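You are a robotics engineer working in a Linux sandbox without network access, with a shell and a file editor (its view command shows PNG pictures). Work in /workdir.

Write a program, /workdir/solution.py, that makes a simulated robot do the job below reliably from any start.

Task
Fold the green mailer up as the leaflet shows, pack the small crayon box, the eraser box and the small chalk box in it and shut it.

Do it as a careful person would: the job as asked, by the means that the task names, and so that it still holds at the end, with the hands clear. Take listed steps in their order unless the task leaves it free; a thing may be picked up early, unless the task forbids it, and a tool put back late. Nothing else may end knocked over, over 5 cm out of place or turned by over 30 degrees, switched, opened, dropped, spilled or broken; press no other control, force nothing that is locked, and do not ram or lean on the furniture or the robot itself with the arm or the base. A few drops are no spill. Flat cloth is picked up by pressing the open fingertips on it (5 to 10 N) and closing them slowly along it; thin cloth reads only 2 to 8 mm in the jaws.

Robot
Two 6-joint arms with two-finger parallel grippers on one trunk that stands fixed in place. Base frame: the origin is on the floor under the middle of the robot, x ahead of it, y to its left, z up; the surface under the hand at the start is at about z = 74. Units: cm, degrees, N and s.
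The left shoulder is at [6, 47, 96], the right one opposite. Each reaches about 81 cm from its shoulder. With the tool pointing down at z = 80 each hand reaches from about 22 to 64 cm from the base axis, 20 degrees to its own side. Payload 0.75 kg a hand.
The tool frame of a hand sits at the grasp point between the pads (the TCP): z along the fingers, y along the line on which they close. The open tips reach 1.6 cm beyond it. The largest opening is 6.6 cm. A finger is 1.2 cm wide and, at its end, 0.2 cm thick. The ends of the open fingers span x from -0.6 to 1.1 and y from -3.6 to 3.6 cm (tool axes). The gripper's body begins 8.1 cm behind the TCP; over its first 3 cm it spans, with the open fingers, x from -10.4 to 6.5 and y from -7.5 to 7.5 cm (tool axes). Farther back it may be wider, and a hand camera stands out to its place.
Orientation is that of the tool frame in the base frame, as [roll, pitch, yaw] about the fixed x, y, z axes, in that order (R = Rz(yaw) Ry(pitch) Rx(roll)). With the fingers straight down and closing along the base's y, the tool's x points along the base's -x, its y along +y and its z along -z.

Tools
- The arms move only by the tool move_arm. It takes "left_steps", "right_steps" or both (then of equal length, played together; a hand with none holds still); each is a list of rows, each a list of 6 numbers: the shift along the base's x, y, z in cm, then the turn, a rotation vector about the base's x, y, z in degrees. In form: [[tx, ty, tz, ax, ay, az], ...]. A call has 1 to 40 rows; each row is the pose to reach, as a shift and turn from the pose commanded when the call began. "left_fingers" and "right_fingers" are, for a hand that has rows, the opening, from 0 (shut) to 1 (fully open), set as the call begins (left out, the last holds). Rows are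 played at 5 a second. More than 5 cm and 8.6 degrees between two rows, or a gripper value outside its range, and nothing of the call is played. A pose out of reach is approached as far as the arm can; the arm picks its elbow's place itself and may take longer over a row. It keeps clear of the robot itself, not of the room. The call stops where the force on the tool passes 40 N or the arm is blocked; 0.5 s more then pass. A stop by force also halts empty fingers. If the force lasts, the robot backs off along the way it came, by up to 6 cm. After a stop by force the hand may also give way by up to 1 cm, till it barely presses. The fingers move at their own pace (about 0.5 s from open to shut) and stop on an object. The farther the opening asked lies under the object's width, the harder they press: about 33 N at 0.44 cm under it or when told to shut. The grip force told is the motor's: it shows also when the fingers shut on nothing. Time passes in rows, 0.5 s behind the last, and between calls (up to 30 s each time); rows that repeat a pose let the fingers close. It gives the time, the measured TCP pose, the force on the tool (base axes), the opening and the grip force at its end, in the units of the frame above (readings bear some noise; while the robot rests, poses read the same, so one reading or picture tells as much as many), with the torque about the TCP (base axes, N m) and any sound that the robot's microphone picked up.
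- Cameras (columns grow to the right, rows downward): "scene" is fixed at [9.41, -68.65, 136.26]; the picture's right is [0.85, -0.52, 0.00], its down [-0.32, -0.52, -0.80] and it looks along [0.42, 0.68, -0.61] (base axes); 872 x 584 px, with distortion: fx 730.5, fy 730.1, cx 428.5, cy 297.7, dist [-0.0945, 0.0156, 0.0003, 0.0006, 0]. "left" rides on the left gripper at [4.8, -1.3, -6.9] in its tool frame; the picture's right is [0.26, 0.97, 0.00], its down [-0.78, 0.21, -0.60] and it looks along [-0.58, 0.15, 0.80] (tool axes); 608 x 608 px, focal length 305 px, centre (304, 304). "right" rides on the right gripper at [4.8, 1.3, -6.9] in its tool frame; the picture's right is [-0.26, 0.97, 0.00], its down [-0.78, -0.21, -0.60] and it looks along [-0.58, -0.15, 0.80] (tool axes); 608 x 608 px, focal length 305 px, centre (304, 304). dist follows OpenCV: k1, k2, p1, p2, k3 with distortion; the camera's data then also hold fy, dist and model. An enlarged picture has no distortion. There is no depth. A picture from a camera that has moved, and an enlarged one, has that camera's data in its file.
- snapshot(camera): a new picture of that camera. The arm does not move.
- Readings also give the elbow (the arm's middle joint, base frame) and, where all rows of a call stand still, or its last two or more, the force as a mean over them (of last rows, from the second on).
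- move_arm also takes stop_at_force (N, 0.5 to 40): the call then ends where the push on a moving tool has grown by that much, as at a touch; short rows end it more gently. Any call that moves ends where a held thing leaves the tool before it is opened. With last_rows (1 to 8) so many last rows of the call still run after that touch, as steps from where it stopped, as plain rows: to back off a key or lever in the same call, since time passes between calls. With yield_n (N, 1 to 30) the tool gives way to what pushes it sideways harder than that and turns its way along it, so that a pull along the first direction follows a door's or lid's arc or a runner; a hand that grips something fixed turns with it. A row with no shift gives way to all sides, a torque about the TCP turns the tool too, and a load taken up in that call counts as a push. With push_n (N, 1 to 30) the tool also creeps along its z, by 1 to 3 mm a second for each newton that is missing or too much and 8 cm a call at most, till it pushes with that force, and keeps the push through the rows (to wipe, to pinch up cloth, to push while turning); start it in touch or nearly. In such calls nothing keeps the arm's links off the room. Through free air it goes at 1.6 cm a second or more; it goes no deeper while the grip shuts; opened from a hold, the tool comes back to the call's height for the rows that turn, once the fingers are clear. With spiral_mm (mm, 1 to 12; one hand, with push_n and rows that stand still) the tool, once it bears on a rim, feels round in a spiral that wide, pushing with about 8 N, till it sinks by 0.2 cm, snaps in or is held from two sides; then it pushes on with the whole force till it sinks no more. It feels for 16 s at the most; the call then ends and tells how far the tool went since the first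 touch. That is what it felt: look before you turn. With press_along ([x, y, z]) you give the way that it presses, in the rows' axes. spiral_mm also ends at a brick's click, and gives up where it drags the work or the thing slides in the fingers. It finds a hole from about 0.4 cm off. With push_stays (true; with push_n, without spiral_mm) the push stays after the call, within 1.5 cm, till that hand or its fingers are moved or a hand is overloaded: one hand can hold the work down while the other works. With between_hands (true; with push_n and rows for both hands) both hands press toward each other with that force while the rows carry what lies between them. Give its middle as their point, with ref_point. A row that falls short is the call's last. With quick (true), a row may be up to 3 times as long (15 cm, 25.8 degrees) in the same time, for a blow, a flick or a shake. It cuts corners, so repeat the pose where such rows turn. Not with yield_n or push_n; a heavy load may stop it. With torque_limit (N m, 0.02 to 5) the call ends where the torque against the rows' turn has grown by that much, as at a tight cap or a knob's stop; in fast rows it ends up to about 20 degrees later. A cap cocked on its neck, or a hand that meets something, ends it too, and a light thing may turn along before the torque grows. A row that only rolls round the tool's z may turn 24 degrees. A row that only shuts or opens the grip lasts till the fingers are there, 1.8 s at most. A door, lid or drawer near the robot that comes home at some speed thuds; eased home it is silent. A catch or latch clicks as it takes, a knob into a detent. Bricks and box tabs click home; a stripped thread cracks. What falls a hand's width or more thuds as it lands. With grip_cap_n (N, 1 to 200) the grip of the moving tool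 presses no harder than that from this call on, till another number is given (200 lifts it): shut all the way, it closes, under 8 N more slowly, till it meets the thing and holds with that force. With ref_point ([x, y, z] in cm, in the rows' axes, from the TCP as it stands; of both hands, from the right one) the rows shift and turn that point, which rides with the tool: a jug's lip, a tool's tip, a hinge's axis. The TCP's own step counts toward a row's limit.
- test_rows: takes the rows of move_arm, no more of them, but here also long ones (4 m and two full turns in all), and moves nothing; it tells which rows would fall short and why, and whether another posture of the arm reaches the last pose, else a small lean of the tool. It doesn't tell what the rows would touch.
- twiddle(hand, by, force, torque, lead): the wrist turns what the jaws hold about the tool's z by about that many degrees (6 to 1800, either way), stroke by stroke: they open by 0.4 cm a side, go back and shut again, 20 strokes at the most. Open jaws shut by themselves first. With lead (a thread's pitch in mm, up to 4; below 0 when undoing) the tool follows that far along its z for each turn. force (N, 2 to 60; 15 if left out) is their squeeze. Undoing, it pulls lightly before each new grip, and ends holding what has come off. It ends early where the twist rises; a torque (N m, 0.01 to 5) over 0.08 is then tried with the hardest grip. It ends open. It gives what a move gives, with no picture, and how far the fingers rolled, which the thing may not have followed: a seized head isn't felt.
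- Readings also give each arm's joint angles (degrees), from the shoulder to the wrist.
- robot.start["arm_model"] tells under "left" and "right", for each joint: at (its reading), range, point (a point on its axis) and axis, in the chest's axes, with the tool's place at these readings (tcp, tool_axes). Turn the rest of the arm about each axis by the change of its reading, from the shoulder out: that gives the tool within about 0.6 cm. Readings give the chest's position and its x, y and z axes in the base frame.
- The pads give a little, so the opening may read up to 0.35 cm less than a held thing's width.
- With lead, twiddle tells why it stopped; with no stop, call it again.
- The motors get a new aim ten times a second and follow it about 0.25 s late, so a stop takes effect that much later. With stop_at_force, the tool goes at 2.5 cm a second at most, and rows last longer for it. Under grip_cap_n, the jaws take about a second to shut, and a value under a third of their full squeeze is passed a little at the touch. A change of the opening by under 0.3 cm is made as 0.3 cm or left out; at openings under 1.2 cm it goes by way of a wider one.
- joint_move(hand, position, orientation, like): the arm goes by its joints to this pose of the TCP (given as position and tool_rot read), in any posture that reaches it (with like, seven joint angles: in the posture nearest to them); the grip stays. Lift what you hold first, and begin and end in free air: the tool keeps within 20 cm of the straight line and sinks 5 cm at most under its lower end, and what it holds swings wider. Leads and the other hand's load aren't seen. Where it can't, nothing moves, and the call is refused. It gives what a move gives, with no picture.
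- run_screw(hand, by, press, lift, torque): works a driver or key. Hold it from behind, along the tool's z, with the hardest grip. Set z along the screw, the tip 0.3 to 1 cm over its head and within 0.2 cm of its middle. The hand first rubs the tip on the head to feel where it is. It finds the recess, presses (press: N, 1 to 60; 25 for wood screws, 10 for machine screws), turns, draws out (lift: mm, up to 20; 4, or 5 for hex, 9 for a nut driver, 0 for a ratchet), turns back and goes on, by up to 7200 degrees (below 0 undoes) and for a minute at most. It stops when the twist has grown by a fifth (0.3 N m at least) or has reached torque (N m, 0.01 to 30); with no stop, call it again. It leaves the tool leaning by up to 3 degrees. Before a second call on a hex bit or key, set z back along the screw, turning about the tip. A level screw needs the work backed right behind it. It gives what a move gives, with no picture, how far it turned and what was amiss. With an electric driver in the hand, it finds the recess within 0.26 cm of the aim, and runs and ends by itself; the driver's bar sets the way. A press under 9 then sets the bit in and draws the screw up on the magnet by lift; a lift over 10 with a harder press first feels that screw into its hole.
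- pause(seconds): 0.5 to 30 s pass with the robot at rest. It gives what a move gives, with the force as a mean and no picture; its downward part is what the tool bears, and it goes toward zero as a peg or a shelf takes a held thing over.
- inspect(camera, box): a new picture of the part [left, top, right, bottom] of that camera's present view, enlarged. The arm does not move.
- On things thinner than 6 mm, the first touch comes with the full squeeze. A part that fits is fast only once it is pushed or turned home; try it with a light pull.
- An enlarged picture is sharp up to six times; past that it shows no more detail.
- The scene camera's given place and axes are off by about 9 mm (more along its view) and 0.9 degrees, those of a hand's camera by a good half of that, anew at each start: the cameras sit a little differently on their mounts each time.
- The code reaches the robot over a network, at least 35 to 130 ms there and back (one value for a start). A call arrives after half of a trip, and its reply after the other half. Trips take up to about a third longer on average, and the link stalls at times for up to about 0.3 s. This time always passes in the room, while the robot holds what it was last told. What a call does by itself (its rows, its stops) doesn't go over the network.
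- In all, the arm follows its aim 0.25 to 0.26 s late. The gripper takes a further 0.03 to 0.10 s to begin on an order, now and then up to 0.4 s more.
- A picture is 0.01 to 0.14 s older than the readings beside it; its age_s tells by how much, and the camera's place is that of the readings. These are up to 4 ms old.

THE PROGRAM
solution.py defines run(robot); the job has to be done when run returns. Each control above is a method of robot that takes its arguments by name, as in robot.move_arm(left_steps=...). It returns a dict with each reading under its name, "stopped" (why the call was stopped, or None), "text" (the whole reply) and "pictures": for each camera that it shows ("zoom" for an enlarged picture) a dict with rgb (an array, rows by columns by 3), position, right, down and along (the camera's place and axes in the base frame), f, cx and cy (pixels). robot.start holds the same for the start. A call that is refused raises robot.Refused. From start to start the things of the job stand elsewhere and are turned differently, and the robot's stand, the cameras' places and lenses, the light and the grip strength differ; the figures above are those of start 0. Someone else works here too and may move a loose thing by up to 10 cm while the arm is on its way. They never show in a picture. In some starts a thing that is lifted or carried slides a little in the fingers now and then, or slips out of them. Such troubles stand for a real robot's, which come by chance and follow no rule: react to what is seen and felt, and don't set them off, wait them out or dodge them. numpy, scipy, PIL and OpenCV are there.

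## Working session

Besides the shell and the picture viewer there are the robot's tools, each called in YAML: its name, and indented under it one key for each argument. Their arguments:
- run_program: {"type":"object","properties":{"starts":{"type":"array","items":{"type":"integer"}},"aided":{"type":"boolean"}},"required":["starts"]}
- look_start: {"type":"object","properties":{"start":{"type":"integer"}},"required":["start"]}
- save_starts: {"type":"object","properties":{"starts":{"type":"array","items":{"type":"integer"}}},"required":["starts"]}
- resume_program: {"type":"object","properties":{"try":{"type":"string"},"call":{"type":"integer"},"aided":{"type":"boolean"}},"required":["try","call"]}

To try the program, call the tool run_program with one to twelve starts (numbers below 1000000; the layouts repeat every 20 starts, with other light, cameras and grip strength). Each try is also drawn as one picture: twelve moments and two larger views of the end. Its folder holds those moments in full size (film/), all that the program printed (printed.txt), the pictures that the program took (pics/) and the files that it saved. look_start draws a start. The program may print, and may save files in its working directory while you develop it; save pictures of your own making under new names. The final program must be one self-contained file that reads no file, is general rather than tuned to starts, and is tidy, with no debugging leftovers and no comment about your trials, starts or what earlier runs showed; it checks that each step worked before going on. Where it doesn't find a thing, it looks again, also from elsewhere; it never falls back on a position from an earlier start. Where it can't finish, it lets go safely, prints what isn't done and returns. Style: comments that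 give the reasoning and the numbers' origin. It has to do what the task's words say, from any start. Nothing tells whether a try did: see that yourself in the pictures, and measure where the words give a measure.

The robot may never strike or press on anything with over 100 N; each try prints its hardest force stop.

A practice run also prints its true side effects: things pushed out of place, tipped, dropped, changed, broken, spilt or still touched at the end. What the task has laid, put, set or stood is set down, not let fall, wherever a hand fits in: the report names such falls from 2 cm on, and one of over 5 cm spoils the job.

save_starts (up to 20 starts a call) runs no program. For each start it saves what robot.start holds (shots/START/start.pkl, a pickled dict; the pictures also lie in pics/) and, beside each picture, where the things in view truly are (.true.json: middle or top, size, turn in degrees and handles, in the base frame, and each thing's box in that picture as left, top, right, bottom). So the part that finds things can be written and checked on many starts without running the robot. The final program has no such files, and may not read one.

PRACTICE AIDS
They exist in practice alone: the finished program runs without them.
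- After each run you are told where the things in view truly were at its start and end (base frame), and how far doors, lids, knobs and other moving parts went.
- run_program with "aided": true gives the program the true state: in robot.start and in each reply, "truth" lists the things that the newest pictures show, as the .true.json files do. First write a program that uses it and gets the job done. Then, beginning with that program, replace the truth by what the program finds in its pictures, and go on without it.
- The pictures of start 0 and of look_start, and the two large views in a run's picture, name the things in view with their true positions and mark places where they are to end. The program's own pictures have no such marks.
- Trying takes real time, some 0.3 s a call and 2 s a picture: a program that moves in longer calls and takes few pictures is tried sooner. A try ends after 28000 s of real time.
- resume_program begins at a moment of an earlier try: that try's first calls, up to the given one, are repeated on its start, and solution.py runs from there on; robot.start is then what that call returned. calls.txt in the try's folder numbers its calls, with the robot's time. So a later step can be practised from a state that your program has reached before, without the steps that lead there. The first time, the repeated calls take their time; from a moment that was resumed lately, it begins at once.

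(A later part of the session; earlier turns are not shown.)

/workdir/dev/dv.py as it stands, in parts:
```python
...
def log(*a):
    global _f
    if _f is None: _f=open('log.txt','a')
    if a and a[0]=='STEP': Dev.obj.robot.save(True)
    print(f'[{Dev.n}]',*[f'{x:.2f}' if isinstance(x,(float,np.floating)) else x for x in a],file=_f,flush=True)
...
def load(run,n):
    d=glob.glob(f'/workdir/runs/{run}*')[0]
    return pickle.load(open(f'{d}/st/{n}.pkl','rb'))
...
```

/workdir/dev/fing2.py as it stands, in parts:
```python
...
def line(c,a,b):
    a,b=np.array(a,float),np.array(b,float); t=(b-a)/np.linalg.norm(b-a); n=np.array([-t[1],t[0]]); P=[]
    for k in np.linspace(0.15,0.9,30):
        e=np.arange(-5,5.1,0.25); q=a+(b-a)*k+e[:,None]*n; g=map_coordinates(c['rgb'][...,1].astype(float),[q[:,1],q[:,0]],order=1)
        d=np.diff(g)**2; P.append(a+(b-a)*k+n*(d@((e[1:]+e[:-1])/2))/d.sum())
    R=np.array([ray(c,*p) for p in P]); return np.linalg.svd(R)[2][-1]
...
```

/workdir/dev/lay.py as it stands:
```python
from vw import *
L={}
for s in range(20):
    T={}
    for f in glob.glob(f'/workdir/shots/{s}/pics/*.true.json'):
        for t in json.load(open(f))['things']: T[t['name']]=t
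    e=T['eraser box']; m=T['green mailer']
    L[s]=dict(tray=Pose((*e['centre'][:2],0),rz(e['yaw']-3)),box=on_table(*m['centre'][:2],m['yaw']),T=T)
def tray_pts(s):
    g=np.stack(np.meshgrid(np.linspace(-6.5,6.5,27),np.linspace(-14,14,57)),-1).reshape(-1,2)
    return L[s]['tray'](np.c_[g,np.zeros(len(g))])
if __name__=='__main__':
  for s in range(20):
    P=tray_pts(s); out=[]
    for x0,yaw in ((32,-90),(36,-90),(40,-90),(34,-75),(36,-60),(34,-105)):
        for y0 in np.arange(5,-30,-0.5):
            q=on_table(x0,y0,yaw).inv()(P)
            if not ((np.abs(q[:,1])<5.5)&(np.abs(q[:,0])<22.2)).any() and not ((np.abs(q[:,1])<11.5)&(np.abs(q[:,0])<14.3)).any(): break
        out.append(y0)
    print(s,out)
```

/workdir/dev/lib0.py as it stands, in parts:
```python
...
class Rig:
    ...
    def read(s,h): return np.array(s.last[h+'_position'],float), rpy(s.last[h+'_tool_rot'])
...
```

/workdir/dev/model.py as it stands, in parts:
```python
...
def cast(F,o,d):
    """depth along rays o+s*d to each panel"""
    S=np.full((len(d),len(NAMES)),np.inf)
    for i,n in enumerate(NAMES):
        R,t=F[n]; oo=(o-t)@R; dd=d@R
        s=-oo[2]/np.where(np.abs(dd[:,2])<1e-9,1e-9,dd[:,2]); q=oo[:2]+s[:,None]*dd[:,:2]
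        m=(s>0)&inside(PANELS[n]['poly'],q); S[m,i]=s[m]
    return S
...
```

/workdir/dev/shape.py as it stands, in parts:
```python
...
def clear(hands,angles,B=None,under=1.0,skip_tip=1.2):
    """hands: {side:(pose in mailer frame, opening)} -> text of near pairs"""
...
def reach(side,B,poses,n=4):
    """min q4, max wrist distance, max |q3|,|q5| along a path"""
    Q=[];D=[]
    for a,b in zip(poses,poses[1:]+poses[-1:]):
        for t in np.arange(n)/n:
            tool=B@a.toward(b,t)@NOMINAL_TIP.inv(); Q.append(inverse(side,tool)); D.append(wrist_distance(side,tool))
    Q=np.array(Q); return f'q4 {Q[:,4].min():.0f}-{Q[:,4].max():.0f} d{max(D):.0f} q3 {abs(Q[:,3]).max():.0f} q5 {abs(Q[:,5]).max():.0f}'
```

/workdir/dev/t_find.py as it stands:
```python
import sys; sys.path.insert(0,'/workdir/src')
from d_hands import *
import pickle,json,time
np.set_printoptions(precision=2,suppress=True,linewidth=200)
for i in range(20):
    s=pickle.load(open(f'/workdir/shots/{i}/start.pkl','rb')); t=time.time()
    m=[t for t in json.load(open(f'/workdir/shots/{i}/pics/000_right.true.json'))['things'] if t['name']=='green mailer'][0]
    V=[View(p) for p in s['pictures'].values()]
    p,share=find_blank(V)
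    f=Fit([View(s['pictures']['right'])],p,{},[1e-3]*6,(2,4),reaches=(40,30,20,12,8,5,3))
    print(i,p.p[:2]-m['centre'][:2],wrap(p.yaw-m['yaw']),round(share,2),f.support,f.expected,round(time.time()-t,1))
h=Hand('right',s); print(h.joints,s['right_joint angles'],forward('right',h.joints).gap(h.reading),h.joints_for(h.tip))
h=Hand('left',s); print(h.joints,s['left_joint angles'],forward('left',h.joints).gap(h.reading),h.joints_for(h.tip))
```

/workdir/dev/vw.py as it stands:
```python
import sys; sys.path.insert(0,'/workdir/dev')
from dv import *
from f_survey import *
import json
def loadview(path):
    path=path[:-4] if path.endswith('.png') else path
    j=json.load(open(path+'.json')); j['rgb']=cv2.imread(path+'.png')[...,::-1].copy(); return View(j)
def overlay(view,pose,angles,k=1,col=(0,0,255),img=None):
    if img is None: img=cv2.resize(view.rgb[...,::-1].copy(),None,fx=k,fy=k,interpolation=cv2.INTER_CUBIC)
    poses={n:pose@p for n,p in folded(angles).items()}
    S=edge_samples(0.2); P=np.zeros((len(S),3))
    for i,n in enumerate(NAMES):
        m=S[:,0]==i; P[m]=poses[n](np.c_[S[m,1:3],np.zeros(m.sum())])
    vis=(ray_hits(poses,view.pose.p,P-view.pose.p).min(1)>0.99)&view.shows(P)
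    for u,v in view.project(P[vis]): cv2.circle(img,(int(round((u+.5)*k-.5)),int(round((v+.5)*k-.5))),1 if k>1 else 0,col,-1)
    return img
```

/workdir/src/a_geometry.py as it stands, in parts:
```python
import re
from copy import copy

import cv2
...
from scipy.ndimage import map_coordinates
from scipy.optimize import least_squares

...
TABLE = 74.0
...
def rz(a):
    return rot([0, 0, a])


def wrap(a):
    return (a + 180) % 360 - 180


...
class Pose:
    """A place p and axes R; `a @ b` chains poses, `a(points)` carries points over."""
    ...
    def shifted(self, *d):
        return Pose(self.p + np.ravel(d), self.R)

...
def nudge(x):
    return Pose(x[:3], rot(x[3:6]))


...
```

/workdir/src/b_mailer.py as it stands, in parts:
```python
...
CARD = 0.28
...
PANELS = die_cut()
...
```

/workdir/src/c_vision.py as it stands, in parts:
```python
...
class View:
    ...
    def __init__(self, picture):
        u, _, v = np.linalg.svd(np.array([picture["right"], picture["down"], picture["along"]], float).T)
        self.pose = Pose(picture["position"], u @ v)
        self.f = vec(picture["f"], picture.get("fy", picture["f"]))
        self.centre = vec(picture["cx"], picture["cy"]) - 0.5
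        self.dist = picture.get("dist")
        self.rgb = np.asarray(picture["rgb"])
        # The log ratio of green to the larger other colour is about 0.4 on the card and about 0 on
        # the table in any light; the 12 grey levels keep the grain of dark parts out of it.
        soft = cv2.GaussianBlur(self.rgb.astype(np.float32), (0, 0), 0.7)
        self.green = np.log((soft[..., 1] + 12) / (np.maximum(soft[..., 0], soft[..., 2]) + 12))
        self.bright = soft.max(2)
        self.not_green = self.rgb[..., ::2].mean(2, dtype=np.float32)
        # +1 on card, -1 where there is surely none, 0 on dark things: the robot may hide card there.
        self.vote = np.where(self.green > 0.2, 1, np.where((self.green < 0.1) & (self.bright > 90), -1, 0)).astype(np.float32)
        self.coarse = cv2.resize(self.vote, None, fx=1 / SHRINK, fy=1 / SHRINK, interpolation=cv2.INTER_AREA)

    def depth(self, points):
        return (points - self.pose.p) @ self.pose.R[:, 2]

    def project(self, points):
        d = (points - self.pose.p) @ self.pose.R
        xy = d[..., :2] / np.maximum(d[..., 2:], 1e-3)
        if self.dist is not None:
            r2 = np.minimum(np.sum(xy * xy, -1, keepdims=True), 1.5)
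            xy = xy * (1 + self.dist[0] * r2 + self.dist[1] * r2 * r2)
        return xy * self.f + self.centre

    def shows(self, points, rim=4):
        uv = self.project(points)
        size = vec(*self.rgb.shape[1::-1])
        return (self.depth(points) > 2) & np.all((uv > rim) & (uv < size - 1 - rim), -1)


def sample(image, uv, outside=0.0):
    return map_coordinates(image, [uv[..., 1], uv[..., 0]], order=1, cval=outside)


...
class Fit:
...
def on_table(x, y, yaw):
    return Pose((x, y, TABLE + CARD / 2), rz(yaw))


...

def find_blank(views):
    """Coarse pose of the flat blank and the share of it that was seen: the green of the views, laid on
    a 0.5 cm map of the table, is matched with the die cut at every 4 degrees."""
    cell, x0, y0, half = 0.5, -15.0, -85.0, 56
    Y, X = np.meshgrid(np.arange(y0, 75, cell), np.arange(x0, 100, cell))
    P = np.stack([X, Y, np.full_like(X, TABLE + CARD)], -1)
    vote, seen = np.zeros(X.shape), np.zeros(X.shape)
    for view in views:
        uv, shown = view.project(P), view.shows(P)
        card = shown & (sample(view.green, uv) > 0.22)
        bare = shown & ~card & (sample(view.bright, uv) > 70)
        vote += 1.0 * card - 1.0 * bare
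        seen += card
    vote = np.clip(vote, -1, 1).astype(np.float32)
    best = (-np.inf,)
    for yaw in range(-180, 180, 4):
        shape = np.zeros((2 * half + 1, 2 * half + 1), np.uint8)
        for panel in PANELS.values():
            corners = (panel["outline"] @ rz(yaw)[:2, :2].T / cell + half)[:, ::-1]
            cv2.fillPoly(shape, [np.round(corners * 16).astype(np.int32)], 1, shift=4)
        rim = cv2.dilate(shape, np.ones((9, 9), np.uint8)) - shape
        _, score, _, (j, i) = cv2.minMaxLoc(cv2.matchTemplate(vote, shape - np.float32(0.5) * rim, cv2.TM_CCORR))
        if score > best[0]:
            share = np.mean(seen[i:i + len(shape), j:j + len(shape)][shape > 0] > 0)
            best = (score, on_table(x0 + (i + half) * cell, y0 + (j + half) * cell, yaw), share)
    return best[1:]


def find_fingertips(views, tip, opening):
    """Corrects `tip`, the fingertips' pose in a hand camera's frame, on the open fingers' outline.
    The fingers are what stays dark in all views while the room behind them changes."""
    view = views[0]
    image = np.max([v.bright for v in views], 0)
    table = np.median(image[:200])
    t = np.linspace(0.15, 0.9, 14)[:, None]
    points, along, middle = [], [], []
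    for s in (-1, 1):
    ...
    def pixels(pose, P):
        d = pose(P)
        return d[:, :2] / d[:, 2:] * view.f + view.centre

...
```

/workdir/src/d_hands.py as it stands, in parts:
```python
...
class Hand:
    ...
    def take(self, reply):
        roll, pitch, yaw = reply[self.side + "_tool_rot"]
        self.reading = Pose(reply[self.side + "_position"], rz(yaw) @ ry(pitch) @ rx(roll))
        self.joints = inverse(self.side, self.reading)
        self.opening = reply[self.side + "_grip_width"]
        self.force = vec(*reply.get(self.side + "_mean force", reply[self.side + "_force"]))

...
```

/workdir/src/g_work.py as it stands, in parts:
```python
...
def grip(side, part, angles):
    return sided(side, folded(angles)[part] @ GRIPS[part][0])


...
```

View /workdir/pics/m.png

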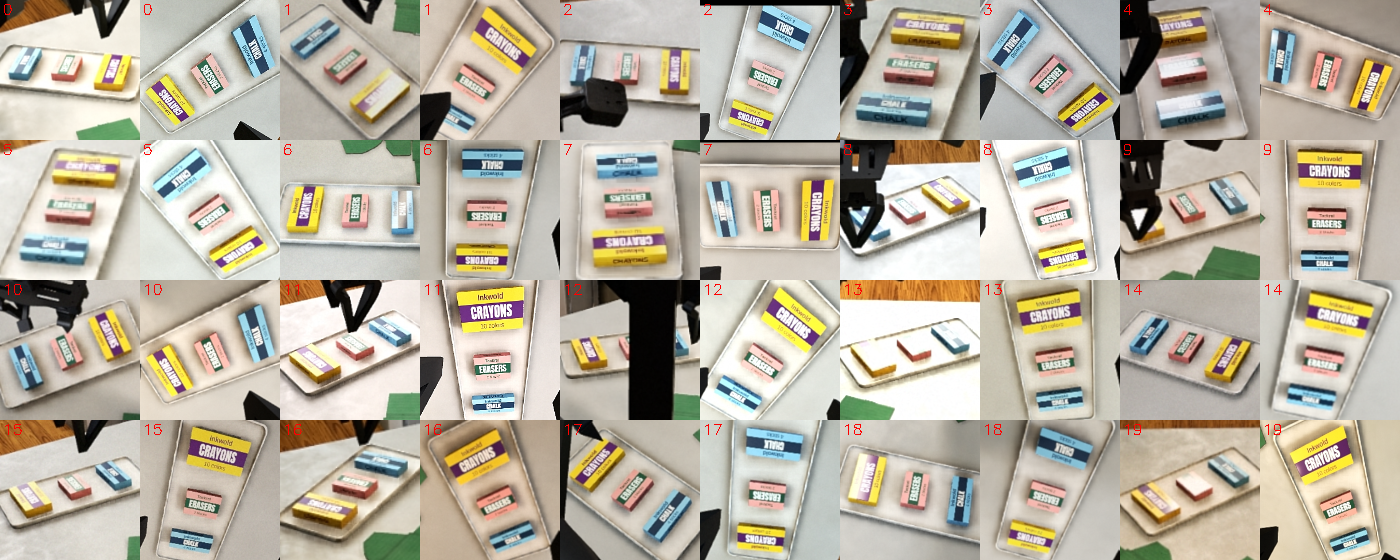

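```bash
cd /workdir; cat > /tmp/t3.py <<'E'
from vw import *
import matplotlib; matplotlib.use('Agg')
E
dev/py /tmp/t3.py 2>&1 | tail -1; cat > /tmp/t3.py <<'E'
from vw import *
N={'eraser box':0,'small chalk box':1,'small crayon box':2}
can=np.full((4,500,500,3),255,np.uint8)
def feat(rgb):
    soft=cv2.GaussianBlur(rgb.astype(np.float32),(0,0),0.7)+12
    ab=np.log(soft[...,[0,2]]/soft[...,1:2])
    pale=(soft.min(2)>110)&(np.abs(ab).max(2)<0.25)
    return ab-np.median(ab[pale],0), soft
for s in range(20):
    T=[t for t in json.load(open(f'/workdir/shots/{s}/pics/000_left.true.json'))['things'] if t['name'] in N]
    rgb=cv2.imread(f'/workdir/shots/{s}/pics/000_left.png')[...,::-1]
    ab,soft=feat(rgb); rest=soft.max(2)>80
    for t in T:
        k=[k for k in t if 'box' in k][0]; l,tp,r,b=[int(max(0,x)) for x in t[k]]
        m=np.zeros(rest.shape,bool); m[tp:b,l:r]=True; rest&=~m; m&=soft.max(2)>60
        uv=np.clip((ab[m]*170+250).astype(int),0,499); can[N[t['name']],uv[:,1],uv[:,0]]=rgb[m][:,::-1]
    uv=np.clip((ab[rest]*170+250).astype(int),0,499); can[3,uv[:,1],uv[:,0]]=rgb[rest][:,::-1]
for c in can:
    for k in np.arange(-1.5,1.6,0.5): p=int(k*170+250); cv2.line(c,(p,0),(p,499),(128,128,128),1); cv2.line(c,(0,p),(499,p),(128,128,128),1)
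cv2.imwrite('/workdir/pics/m.png',np.vstack([np.hstack(can[:2]),np.hstack(can[2:])]))
E
dev/py /tmp/t3.py
```

```text
ModuleNotFoundError: No module named 'matplotlib'
```

View /workdir/pics/m.png

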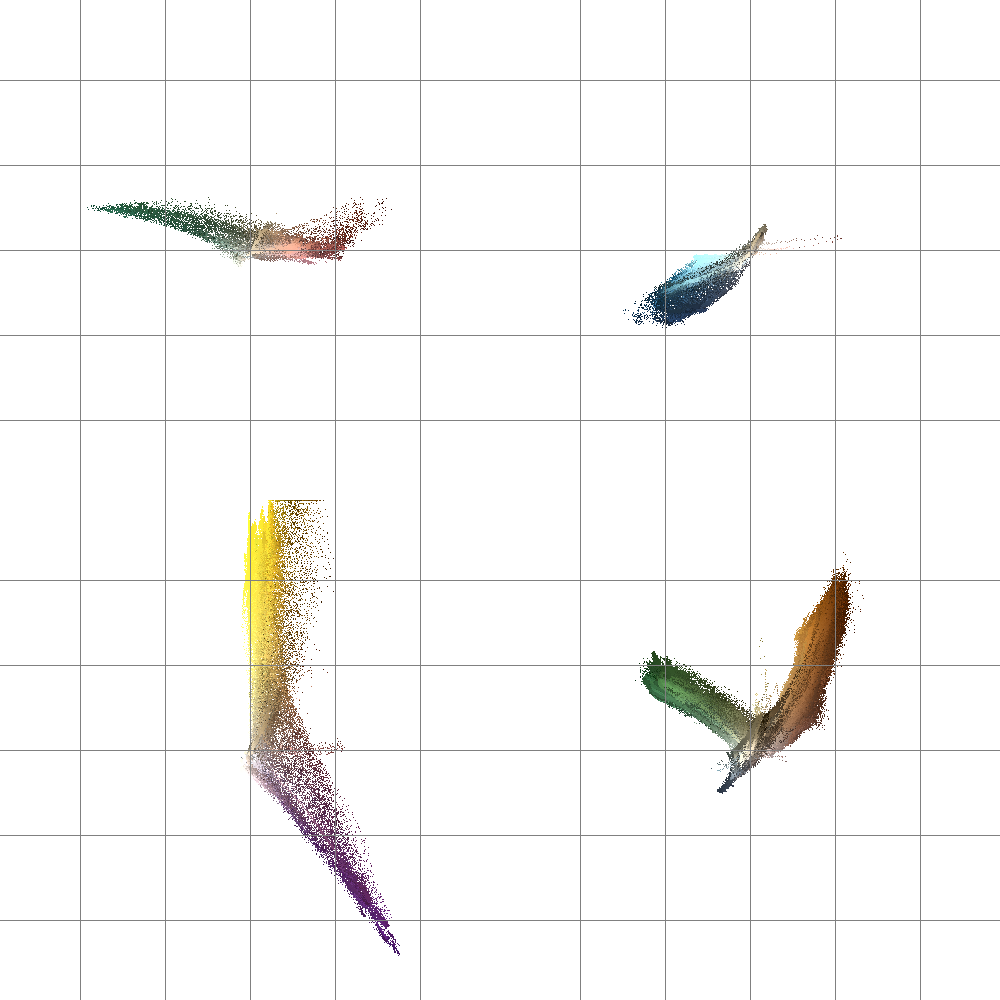

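```bash
cd /workdir; cat > /tmp/t4.py <<'E'
from shape import *
from i_sides import *
from lay import L
A=dict(front=88,back=91,lid=0,**{n+e:90 for n in ('earF','earB','outer','top','inner') for e in 'LR'})
IT={'eraser box':((4.2,6.2,1.6),5.0,-17),'small chalk box':((3.6,8.4,1.6),-5.3,17),'small crayon box':((5,9,1.7),-0.3,0)}
for B in (on_table(33.5,-9.2,-107),on_table(34,-12,-107),on_table(35,-12,-115),on_table(35,-14,-120),on_table(34,-12,-100)):
    print(B.p[:2],round(B.yaw))
    R=grip('right','lid',dict(back=92,lid=0))
    print('   R',reach('right',B,[R]))
    for n,((w,l,h),x,roll) in IT.items():
        Q=Pose((x,0.3,0.14+w/2*sin(abs(roll))),ry(roll))@Pose((0,0.35,0.7),rx(30)@CAM_FRONT)
        print('   ',n,reach('left',B,[Pose((-21,-3,9),Q.R),Q.shifted(0,-0.7,8),Q]),'|',clear({'left':(Q,w+.55),'right':(R,0.2)},A,B,0.6),'|',clear({'left':(Q.shifted(0,-0.5,8),w),'right':(R,0.2)},A,B,0.6))
E
dev/py /tmp/t4.py
```

```text
[33.5 -9.2] -107
   R q4 40-40 d27 q3 118 q5 24
    eraser box q4 10-43 d56 q3 28 q5 76 | l.f-1-topR:0.3 l.f-1-innerR:0.3 l.f+1-front:0.4 l.c+1-front:-0.0 l.rail-front:0.3 l.d405-lid:0.4 l.d405-tuck:0.3 r.f-1-lid:0.3 r.f-1-wingR:0.3 r.f+1-lid:-0.1 r.f+1-wingR:-0.1 r.c+1-wingR:0.5 hands:3.8 | r.f-1-lid:0.3 r.f-1-wingR:0.3 r.f+1-lid:-0.1 r.f+1-wingR:-0.1 r.c+1-wingR:0.5 hands:3.4
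    small chalk box q4 49-73 d57 q3 45 q5 71 | l.f-1-front:0.4 l.c-1-front:-0.0 l.f+1-topL:0.3 l.f+1-innerL:0.3 l.rail-front:0.2 l.d405-lid:0.4 l.d405-tuck:0.3 r.f-1-lid:0.3 r.f-1-wingR:0.3 r.f+1-lid:-0.1 r.f+1-wingR:-0.1 r.c+1-wingR:0.5 | r.f-1-lid:0.3 r.f-1-wingR:0.3 r.f+1-lid:-0.1 r.f+1-wingR:-0.1 r.c+1-wingR:0.5
    small crayon box q4 30-58 d56 q3 40 q5 72 | l.f-1-front:0.5 l.f+1-front:0.5 l.d405-tuck:0.3 r.f-1-lid:0.3 r.f-1-wingR:0.3 r.f+1-lid:-0.1 r.f+1-wingR:-0.1 r.c+1-wingR:0.5 | r.f-1-lid:0.3 r.f-1-wingR:0.3 r.f+1-lid:-0.1 r.f+1-wingR:-0.1 r.c+1-wingR:0.5
[ 34. -12.] -107
   R q4 43-43 d27 q3 112 q5 24
    eraser box q4 13-51 d59 q3 26 q5 71 | l.f-1-topR:0.3 l.f-1-innerR:0.3 l.f+1-front:0.4 l.c+1-front:-0.0 l.rail-front:0.3 l.d405-lid:0.4 l.d405-tuck:0.3 l REACH d59 q[ 66.  41. -22.  44.  71.] r.f-1-lid:0.3 r.f-1-wingR:0.3 r.f+1-lid:-0.1 r.f+1-wingR:-0.1 r.c+1-wingR:0.5 hands:3.8 | l REACH d58 q[ 58.  42. -20.  51.  68.] r.f-1-lid:0.3 r.f-1-wingR:0.3 r.f+1-lid:-0.1 r.f+1-wingR:-0.1 r.c+1-wingR:0.5 hands:3.4
    small chalk box q4 52-80 d60 q3 43 q5 69 | l.f-1-front:0.4 l.c-1-front:-0.0 l.f+1-topL:0.3 l.f+1-innerL:0.3 l.rail-front:0.2 l.d405-lid:0.4 l.d405-tuck:0.3 l REACH d60 q[ 70.  33. -35.  74.  59.] r.f-1-lid:0.3 r.f-1-wingR:0.3 r.f+1-lid:-0.1 r.f+1-wingR:-0.1 r.c+1-wingR:0.5 | l REACH d59 q[ 62.  34. -34.  81.  55.] r.f-1-lid:0.3 r.f-1-wingR:0.3 r.f+1-lid:-0.1 r.f+1-wingR:-0.1 r.c+1-wingR:0.5
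    small crayon box q4 33-66 d59 q3 37 q5 70 | l.f-1-front:0.5 l.f+1-front:0.5 l.d405-tuck:0.3 l REACH d59 q[ 67.  39. -28.  59.  66.] r.f-1-lid:0.3 r.f-1-wingR:0.3 r.f+1-lid:-0.1 r.f+1-wingR:-0.1 r.c+1-wingR:0.5 | l REACH d59 q[ 59.  39. -27.  66.  62.] r.f-1-lid:0.3 r.f-1-wingR:0.3 r.f+1-lid:-0.1 r.f+1-wingR:-0.1 r.c+1-wingR:0.5
[ 35. -12.] -115
   R q4 40-40 d25 q3 127 q5 18
    eraser box q4 15-46 d58 q3 16 q5 59 | l.f-1-topR:0.3 l.f-1-innerR:0.3 l.f+1-front:0.4 l.c+1-front:-0.0 l.rail-front:0.3 l.d405-lid:0.4 l.d405-tuck:0.3 r.f-1-lid:0.3 r.f-1-wingR:0.3 r.f+1-lid:-0.1 r.f+1-wingR:-0.1 r.c+1-wingR:0.5 hands:3.8 | r.f-1-lid:0.3 r.f-1-wingR:0.3 r.f+1-lid:-0.1 r.f+1-wingR:-0.1 r.c+1-wingR:0.5 hands:3.4
    small chalk box q4 46-72 d59 q3 43 q5 58 | l.f-1-front:0.4 l.c-1-front:-0.0 l.f+1-topL:0.3 l.f+1-innerL:0.3 l.rail-front:0.2 l.d405-lid:0.4 l.d405-tuck:0.3 l REACH d59 q[ 67.  40. -36.  66.  53.] r.f-1-lid:0.3 r.f-1-wingR:0.3 r.f+1-lid:-0.1 r.f+1-wingR:-0.1 r.c+1-wingR:0.5 | l REACH d59 q[ 59.  41. -34.  72.  49.] r.f-1-lid:0.3 r.f-1-wingR:0.3 r.f+1-lid:-0.1 r.f+1-wingR:-0.1 r.c+1-wingR:0.5
    small crayon box q4 29-59 d58 q3 29 q5 57 | l.f-1-front:0.5 l.f+1-front:0.5 l.d405-tuck:0.3 l REACH d58 q[ 65.  44. -26.  52.  57.] r.f-1-lid:0.3 r.f-1-wingR:0.3 r.f+1-lid:-0.1 r.f+1-wingR:-0.1 r.c+1-wingR:0.5 | l REACH d58 q[ 56.  44. -24.  59.  54.] r.f-1-lid:0.3 r.f-1-wingR:0.3 r.f+1-lid:-0.1 r.f+1-wingR:-0.1 r.c+1-wingR:0.5
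[ 35. -14.] -120
   R q4 41-41 d22 q3 135 q5 13
    eraser box q4 20-49 d59 q3 18 q5 50 | l.f-1-topR:0.3 l.f-1-innerR:0.3 l.f+1-front:0.4 l.c+1-front:-0.0 l.rail-front:0.3 l.d405-lid:0.4 l.d405-tuck:0.3 l REACH d59 q[ 69.  36. -10.  42.  50.] r.f-1-lid:0.3 r.f-1-wingR:0.3 r.f+1-lid:-0.1 r.f+1-wingR:-0.1 r.c+1-wingR:0.5 hands:3.8 | l REACH d59 q[60. 37. -9. 50. 48.] r.f-1-lid:0.3 r.f-1-wingR:0.3 r.f+1-lid:-0.1 r.f+1-wingR:-0.1 r.c+1-wingR:0.5 hands:3.4
    small chalk box q4 45-74 d60 q3 41 q5 50 | l.f-1-front:0.4 l.c-1-front:-0.0 l.f+1-topL:0.3 l.f+1-innerL:0.3 l.rail-front:0.2 l.d405-lid:0.4 l.d405-tuck:0.3 l REACH d60 q[ 73.  27. -34.  69.  45.] r.f-1-lid:0.3 r.f-1-wingR:0.3 r.f+1-lid:-0.1 r.f+1-wingR:-0.1 r.c+1-wingR:0.5 | l REACH d60 q[ 64.  30. -33.  74.  42.] r.f-1-lid:0.3 r.f-1-wingR:0.3 r.f+1-lid:-0.1 r.f+1-wingR:-0.1 r.c+1-wingR:0.5
    small crayon box q4 30-61 d60 q3 24 q5 49 | l.f-1-front:0.5 l.f+1-front:0.5 l.d405-tuck:0.3 l REACH d60 q[ 70.  33. -23.  55.  49.] r.f-1-lid:0.3 r.f-1-wingR:0.3 r.f+1-lid:-0.1 r.f+1-wingR:-0.1 r.c+1-wingR:0.5 | l REACH d59 q[ 62.  34. -21.  62.  46.] r.f-1-lid:0.3 r.f-1-wingR:0.3 r.f+1-lid:-0.1 r.f+1-wingR:-0.1 r.c+1-wingR:0.5
[ 34. -12.] -100
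   R q4 46-46 d30 q3 99 q5 31
    eraser box q4 17-57 d60 q3 44 q5 92 | l.f-1-topR:0.3 l.f-1-innerR:0.3 l.f+1-front:0.4 l.c+1-front:-0.0 l.rail-front:0.3 l.d405-lid:0.4 l.d405-tuck:0.3 l REACH d60 q[ 70.  33. -25.  51.  78.] r.f-1-lid:0.3 r.f-1-wingR:0.3 r.f+1-lid:-0.1 r.f+1-wingR:-0.1 r.c+1-wingR:0.5 hands:3.8 | l REACH d59 q[ 62.  33. -23.  58.  75.] r.f-1-lid:0.3 r.f-1-wingR:0.3 r.f+1-lid:-0.1 r.f+1-wingR:-0.1 r.c+1-wingR:0.5 hands:3.4
    small chalk box q4 58-91 d61 q3 41 q5 76 | l.f-1-front:0.4 l.c-1-front:-0.0 l.f+1-topL:0.3 l.f+1-innerL:0.3 l.rail-front:0.2 l.d405-lid:0.4 l.d405-tuck:0.3 l REACH d61 q[ 79.  15. -34.  86.  60.] r.f-1-lid:0.3 r.f-1-wingR:0.3 r.f+1-lid:-0.1 r.f+1-wingR:-0.1 r.c+1-wingR:0.5 | l REACH d61 q[ 71.  16. -34.  92.  57.] r.f-1-lid:0.3 r.f-1-wingR:0.3 r.f+1-lid:-0.1 r.f+1-wingR:-0.1 r.c+1-wingR:0.5
    small crayon box q4 38-74 d60 q3 40 q5 82 | l.f-1-front:0.5 l.f+1-front:0.5 l.d405-tuck:0.3 l REACH d60 q[ 72.  29. -29.  67.  71.] r.f-1-lid:0.3 r.f-1-wingR:0.3 r.f+1-lid:-0.1 r.f+1-wingR:-0.1 r.c+1-wingR:0.5 | l REACH d60 q[ 65.  28. -27.  74.  67.] r.f-1-lid:0.3 r.f-1-wingR:0.3 r.f+1-lid:-0.1 r.f+1-wingR:-0.1 r.c+1-wingR:0.5
```

```bash
cd /workdir; python3 - <<'E'
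p='src/c_vision.py'; s=open(p).read()
a=s.index('def find_blank'); b=s.index('def find_fingertips')
s=s[:a]+'''def match(views, votes, height, outlines, yaws):
    """Lays the views' votes (+1 for, -1 against) on a 0.5 cm map at that height and tries the outlines
    on it everywhere. Returns the best pose, and the share of the outlines that had a vote for it."""
    cell, x0, y0 = 0.5, -15.0, -85.0
    half = int(np.linalg.norm(np.vstack(outlines), axis=1).max() / cell) + 4
    Y, X = np.meshgrid(np.arange(y0, 75, cell), np.arange(x0, 100, cell))
    P = np.stack([X, Y, np.full_like(X, height)], -1)
    laid = np.array([view.shows(P) * sample(vote, view.project(P)) for view, vote in zip(views, votes)], np.float32)
    total, best = np.clip(laid.sum(0), -1, 1), (-np.inf,)
    for yaw in yaws:
        shape = np.zeros((2 * half + 1, 2 * half + 1), np.uint8)
        for outline in outlines:
            corners = (outline @ rz(yaw)[:2, :2].T / cell + half)[:, ::-1]
            cv2.fillPoly(shape, [np.round(corners * 16).astype(np.int32)], 1, shift=4)
        rim = cv2.dilate(shape, np.ones((9, 9), np.uint8)) - shape
        _, score, _, (j, i) = cv2.minMaxLoc(cv2.matchTemplate(total, shape - np.float32(0.5) * rim, cv2.TM_CCORR))
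        if score > best[0]:
            share = np.mean(laid[:, i:i + len(shape), j:j + len(shape)].max(0)[shape > 0] > 0)
            best = (score, on_table(x0 + (i + half) * cell, y0 + (j + half) * cell, yaw), share)
    return best[1:]


def find_blank(views):
    votes = [np.where(v.green > 0.22, 1.0, -1.0 * (v.bright > 70)) for v in views]
    return match(views, votes, TABLE + CARD, [p["outline"] for p in PANELS.values()], range(-180, 180, 4))


'''+s[b:]
s=s.replace('''        self.green = np.log((soft[..., 1] + 12) / (np.maximum(soft[..., 0], soft[..., 2]) + 12))
''','''        self.tint = np.log((soft[..., ::2] + 12) / (soft[..., 1:2] + 12))
        self.green = -self.tint.max(2)
''').replace('''        # The log ratio of green to the larger other colour is about 0.4 on the card and about 0 on
        # the table in any light; the 12 grey levels keep the grain of dark parts out of it.
''','''        # The tint is the log ratio of red and of blue to green; the 12 grey levels keep the grain of
        # dark parts out of it. `green` is about 0.4 on the card and about 0 on the table in any light.
''')
open(p,'w').write(s)
p='src/a_geometry.py'; s=open(p).read()
s=s.replace('import re\n','import re\nfrom collections import namedtuple\n',1).replace('import least_squares','import least_squares, minimize'); open(p,'w').write(s)
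E
cat > src/j_items.py <<'E'
from i_sides import *

# ----------------------------------------------------------------------------------------------
# Seeing the three small boxes
# ----------------------------------------------------------------------------------------------
# A box's axes: origin in the middle of its underside, x across, y along it. Its colour is a sector
# of tints: (hue, spread about it, least strength). `x` and `roll` say how it is laid into the mailer.

Item = namedtuple("Item", "name size colour x roll")

ITEMS = (
    Item("eraser box", (4.2, 6.2, 1.6), (-5, 25, 0.13), 5.0, -16),
    Item("chalk box", (3.6, 8.4, 1.6), (152, 30, 0.12), -5.3, 16),
    Item("crayon box", (5.0, 9.0, 1.7), (-85, 16, 0.3), -0.3, 0),
)

CUBE = np.array([(x, y, z) for z in (0, 1) for x, y in ((-0.5, -0.5), (0.5, -0.5), (0.5, 0.5), (-0.5, 0.5))])
TRAY_FLOOR = TABLE + 0.4


def table_tint(view):
    """The camera's colour cast, from the pale table."""
    pale = (view.bright > 110) & (np.abs(view.tint).max(2) < 0.25)
    return np.median(view.tint[pale], 0) if pale.any() else np.zeros(2)


class ItemViews:
    """Some views with their votes for one box's colour. Dark things have no vote: they may hide the box."""

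    def __init__(self, item, views, cast):
        self.item, self.views, self.votes = item, views, []
        hue, spread, least = item.colour
        for view in views:
            red, blue = np.moveaxis(view.tint - cast, 2, 0)
            own = (np.abs(wrap(np.degrees(np.arctan2(blue, red)) - hue)) < spread) & (np.hypot(red, blue) > least)
            self.votes.append(np.where(own & (view.bright > 45), 1.0, -1.0 * (view.bright > 75)))

    def shares(self, pose):
        """For each view, the shares of the box's silhouette that vote for and against it, and its size in
        pixels. The printed band along the top is left out."""
        body, band, out = pose(CUBE * self.item.size), pose(CUBE[4:] * self.item.size * (0.48, 1, 1)), []
        for view, vote in zip(self.views, self.votes):
            if view.depth(body).min() < 1.5:
                continue
            hull, strip = (cv2.convexHull(np.round(view.project(P) * 16).astype(np.int32)) for P in (body, band))
            mask = np.zeros(vote.shape, np.uint8)
            cv2.fillConvexPoly(mask, hull, 1, shift=4)
            cv2.fillConvexPoly(mask, strip, 0, shift=4)
            inside, area = vote[mask > 0], cv2.contourArea(hull) / 256 - cv2.contourArea(strip) / 256 + 1
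            out.append((np.sum(inside > 0) / area, np.sum(inside < 0) / area, area))
        return np.array(out or [(0, 0, 1)])

    def fit(self, pose, spread):
        """The pose near `pose` that takes in most votes, and the share of the box that is then seen. `spread`
        gives the likely shifts and turns in the box's own axes; going that far costs 1 % of the silhouette."""
        free = np.flatnonzero(spread)
        sizes = self.shares(pose)[:, 2].mean()

        def moved(x):
            return pose @ nudge(np.eye(6)[free].T @ (x * np.take(spread, free)))

        def cost(x):
            pro, contra, area = self.shares(moved(x)).T
            return 0.01 * x @ x - (pro - contra) @ area / sizes

        x = np.zeros(len(free))
        for size in (1, -0.5, 0.2):
            simplex = np.vstack([x, x + size * np.eye(len(x))])
            x = minimize(cost, x, method="Nelder-Mead", options=dict(initial_simplex=simplex, xatol=0.02, fatol=0.002)).x
        return moved(x), self.shares(moved(x))[:, 0].max()

    def find(self):
        """The box as it lies flat anywhere in view, and the share of it that is seen."""
        pose, share = match(self.views, self.votes, TRAY_FLOOR + 1.3, [(CUBE * self.item.size)[:4, :2]], range(0, 180, 10))
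        if share < 0.2:
            return pose, 0.0
        return self.fit(Pose((*pose.p[:2], TRAY_FLOOR), pose.R), (1, 1, 0.2, 0, 0, 10))
E
cat > /tmp/t5.py <<'E'
from vw import *
from j_items import *
import time
def drawbox(img,view,item,pose,col=(0,0,255)):
    uv=view.project(pose(CUBE*item.size))
    for a,b in [(0,1),(1,2),(2,3),(3,0),(4,5),(5,6),(6,7),(7,4),(0,4),(1,5),(2,6),(3,7)]: cv2.line(img,tuple(np.round(uv[a]*16).astype(int)),tuple(np.round(uv[b]*16).astype(int)),col,1,cv2.LINE_AA,4)
    return uv
if __name__=='__main__':
  tiles=[]
  for s in range(20):
    v=loadview(f'/workdir/shots/{s}/pics/000_left.png'); cast=table_tint(v); img=v.rgb[...,::-1].copy(); out=[]; t0=time.time(); U=[]
    T={t['name'].replace('small ',''):t for t in json.load(open(f'/workdir/shots/{s}/pics/000_left.true.json'))['things']}
    for it in ITEMS:
        p,sh=ItemViews(it,[v],cast).find(); U.append(drawbox(img,v,it,p)); t=T.get(it.name)
        out.append(f"{sh:.2f} {(p.p[:2]-t['centre'][:2]).round(1)} z{p.p[2]:.1f} {(p.yaw-t['yaw'])%180-90:.0f}" if t else f'{sh:.2f} none')
    print(s,*out,f'{time.time()-t0:.1f}s',sep=' | ')
    b=np.vstack(U); c=(b.min(0)+b.max(0))/2; h=(b.max(0)-b.min(0)).max()/2+10
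    tiles.append(cv2.warpAffine(img,np.array([[140/h,0,140-c[0]*140/h],[0,140/h,140-c[1]*140/h]]),(280,280)))
  cv2.imwrite('/workdir/pics/m.png',np.vstack([np.hstack(tiles[i:i+5]) for i in range(0,20,5)]))
E
dev/py /tmp/t5.py; dev/py dev/t_find.py 2>&1 | tail -2; cp /tmp/t5.py dev/t_items.py
```

```text
0 | 0.92 [0.8 1.1] z74.6 0 | 1.01 [0.8 1.5] z74.4 1 | 0.99 [0.8 1.1] z74.4 -0 | 0.3s
1 | 0.93 [-0.4 -1.1] z74.5 -3 | 0.53 [-0.6 -1.4] z74.4 -4 | 0.98 [-0.  -1.1] z74.3 -1 | 0.2s
2 | 0.64 [-3.7 26.9] z74.4 57 | 0.96 [-0.5 -0.3] z74.4 4 | 0.96 [-0.3  1. ] z74.4 3 | 0.2s
3 | 0.94 [-0.   2.2] z74.4 -1 | 0.96 [0.  2.5] z74.4 -0 | 0.87 [0.1 2.3] z74.4 -3 | 0.2s
4 | 0.71 [-5.9 27.6] z74.4 -29 | 1.02 [-0.1 -0.5] z74.4 -4 | 0.94 [ 1.  -0.2] z74.4 -4 | 0.3s
5 | 1.00 [3.2 1.1] z74.6 -3 | 1.05 [2.4 1. ] z74.3 -3 | 0.98 [4.6 1.8] z74.4 -3 | 0.3s
6 | 0.97 [-0.4  1.5] z74.5 -1 | 1.00 [-0.4  1.6] z74.5 -1 | 0.94 [-0.3  1.4] z74.5 -2 | 0.2s
7 | 0.98 [0.7 1.8] z74.4 -3 | 0.82 [0.2 1.9] z74.3 -3 | 0.99 [1.  1.8] z74.3 -3 | 0.3s
8 | 0.96 [-7.9 23.4] z74.5 -8 | 0.95 [1.  0.5] z74.4 0 | 0.94 [1.5 0.5] z74.4 0 | 0.2s
9 | 0.98 [ 0.1 -0.1] z74.6 3 | 0.86 [0.5 0.2] z74.4 0 | 0.94 [ 0.2 -0.4] z74.4 1 | 0.2s
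10 | 1.00 [1.9 2.6] z74.4 -5 | 1.00 [2.6 3.2] z74.4 -5 | 0.86 [1.2 2.4] z74.3 -5 | 0.3s
11 | 0.25 [-3.5 -0.8] z74.4 37 | 0.83 [-3.4  0.4] z74.4 2 | 0.97 [-2.5  0.1] z74.3 2 | 0.3s
12 | 0.88 [ 0.5 -0.3] z74.5 -4 | 0.89 [ 0.2 -0.7] z74.4 -6 | 0.95 [1.  0.1] z74.4 -5 | 0.3s
13 | 0.97 [0.4 0.7] z74.5 -4 | 0.91 [0.9 0.5] z74.5 -4 | 0.93 [0.4 1.4] z74.3 -4 | 0.3s
14 | 0.91 [-0.4  0.9] z74.4 0 | 0.86 [-0.4  0.7] z74.4 -3 | 0.92 [-0.1  0.9] z74.4 -1 | 0.2s
15 | 1.01 [1.4 1.1] z74.6 1 | 1.00 [2.  1.3] z74.5 1 | 1.01 [1. 1.] z74.5 1 | 0.3s
16 | 0.64 [-11.7  24.5] z74.3 -8 | 0.97 [1.3 2.2] z74.5 -1 | 0.98 [1.2 2. ] z74.4 1 | 0.2s
17 | 0.63 [-6.7 28.8] z74.2 63 | 0.94 [1.  1.3] z74.5 -2 | 0.88 [1.1 0.5] z74.3 -3 | 0.2s
18 | 0.98 [-1.9 -0.7] z74.4 3 | 1.03 [-1.9 -0.8] z74.5 2 | 0.92 [-1.8 -0.4] z74.3 3 | 0.2s
19 | 0.99 [-0.9  0.1] z74.3 0 | 0.88 [-1.   0.1] z74.5 1 | 1.01 [-0.8  0.1] z74.5 -0 | 0.2s
python3.13: can't open file '/tmp/dev/t_find.py': [Errno 2] No such file or directory
```

View /workdir/pics/m.png

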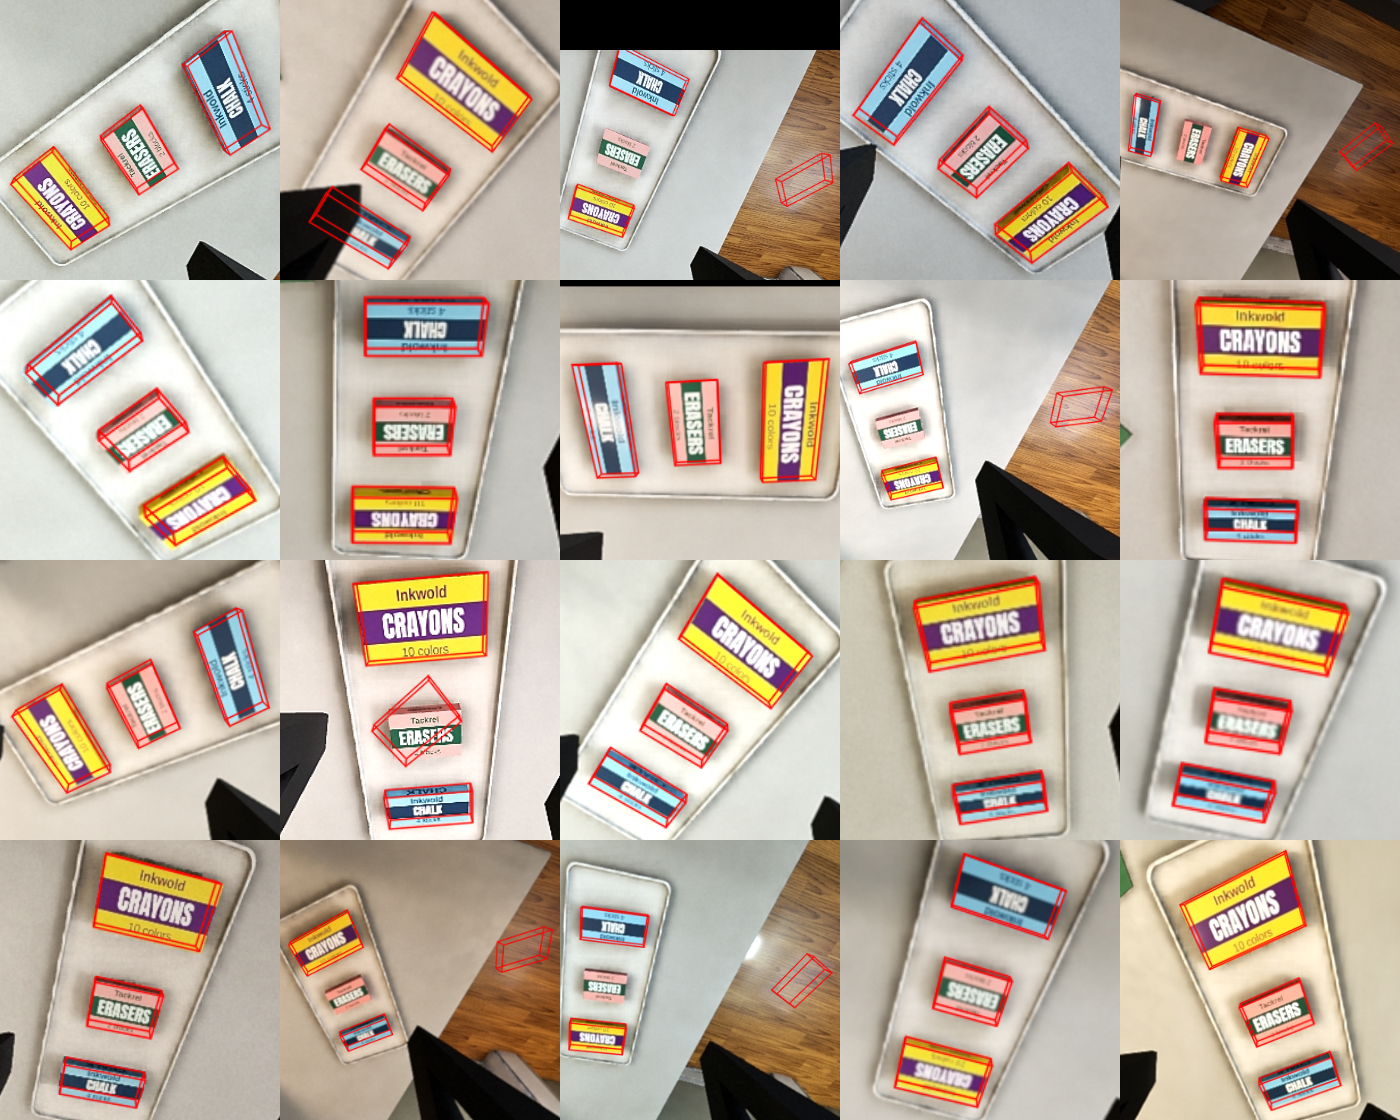

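```bash
cd /workdir; cat > /tmp/t6.py <<'E'
from vw import *
from j_items import *
for s in range(20):
    v=loadview(f'/workdir/shots/{s}/pics/000_left.png'); cast=table_tint(v)
    T={t['name'].replace('small ',''):t for t in json.load(open(f'/workdir/shots/{s}/pics/000_left.true.json'))['things']}
    out=[]
    for it in ITEMS[:2]:
        t=T[it.name]; k=[k for k in t if 'box' in k][0]; l,tp,r,b=[int(max(0,x)) for x in t[k]]
        d=(v.tint-cast)[tp:b,l:r]; br=v.bright[tp:b,l:r]
        p=d@(cos(it.colour[0]),sin(it.colour[0])); m=(br>150)
        ring=((v.tint-cast)[max(0,tp-12):b+12,max(0,l-12):r+12]@(cos(it.colour[0]),sin(it.colour[0]))); keep=np.ones(ring.shape,bool); keep[9:-9,9:-9]=False
        out.append(f'body {np.percentile(p[m],85):.2f} bright {np.median(br[m&(p>np.percentile(p[m],80))]):.0f} ring {np.percentile(ring[keep],[50,90]).round(2)}')
    print(s,cast.round(2),*out,sep=' | ')
E
dev/py /tmp/t6.py
```

```text
0 | [-0.02 -0.04] | body 0.19 bright 238 ring [0.01 0.03] | body 0.32 bright 232 ring [0.   0.01]
1 | [ 0.06 -0.07] | body 0.22 bright 244 ring [0.01 0.04] | body 0.30 bright 203 ring [-0.    0.01]
2 | [-0.02 -0.02] | body 0.20 bright 239 ring [0.01 0.02] | body 0.30 bright 241 ring [-0.01  0.02]
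3 | [-0.03 -0.01] | body 0.28 bright 226 ring [0.03 0.07] | body 0.29 bright 228 ring [-0.01  0.03]
4 | [ 0.06 -0.09] | body 0.35 bright 248 ring [0.02 0.06] | body 0.41 bright 203 ring [-0.01  0.02]
5 | [-0.02 -0.04] | body 0.17 bright 240 ring [0.02 0.12] | body 0.24 bright 240 ring [-0.    0.01]
6 | [ 0.01 -0.07] | body 0.27 bright 237 ring [0.02 0.04] | body 0.42 bright 179 ring [-0.02 -0.  ]
7 | [ 0.04 -0.07] | body 0.22 bright 252 ring [0.02 0.06] | body 0.27 bright 226 ring [0.   0.02]
8 | [ 0.01 -0.03] | body 0.16 bright 241 ring [-0.01  0.03] | body 0.29 bright 246 ring [0.01 0.02]
9 | [ 0.05 -0.06] | body 0.28 bright 247 ring [-0.    0.02] | body 0.39 bright 197 ring [0.01 0.02]
10 | [ 0.04 -0.09] | body 0.22 bright 246 ring [0.02 0.04] | body 0.38 bright 224 ring [0.01 0.02]
11 | [ 0.04 -0.04] | body 0.15 bright 188 ring [0.01 0.04] | body 0.41 bright 185 ring [0.01 0.03]
12 | [-0.01 -0.05] | body 0.17 bright 248 ring [0.01 0.03] | body 0.30 bright 229 ring [0.   0.02]
13 | [ 0.02 -0.1 ] | body 0.24 bright 241 ring [0.01 0.02] | body 0.33 bright 200 ring [0.   0.02]
14 | [ 0.01 -0.04] | body 0.31 bright 237 ring [0.01 0.03] | body 0.40 bright 208 ring [-0.    0.01]
15 | [ 0.05 -0.07] | body 0.23 bright 227 ring [0.01 0.02] | body 0.31 bright 194 ring [0.   0.01]
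16 | [ 0.09 -0.14] | body 0.33 bright 239 ring [0.01 0.05] | body 0.44 bright 189 ring [0.01 0.03]
17 | [-0.03 -0.05] | body 0.30 bright 244 ring [0.01 0.02] | body 0.38 bright 224 ring [0.   0.01]
18 | [ 0.02 -0.06] | body 0.25 bright 243 ring [0.02 0.03] | body 0.41 bright 195 ring [-0.02 -0.01]
19 | [ 0.06 -0.14] | body 0.24 bright 251 ring [0.01 0.03] | body 0.41 bright 225 ring [0.   0.02]
```

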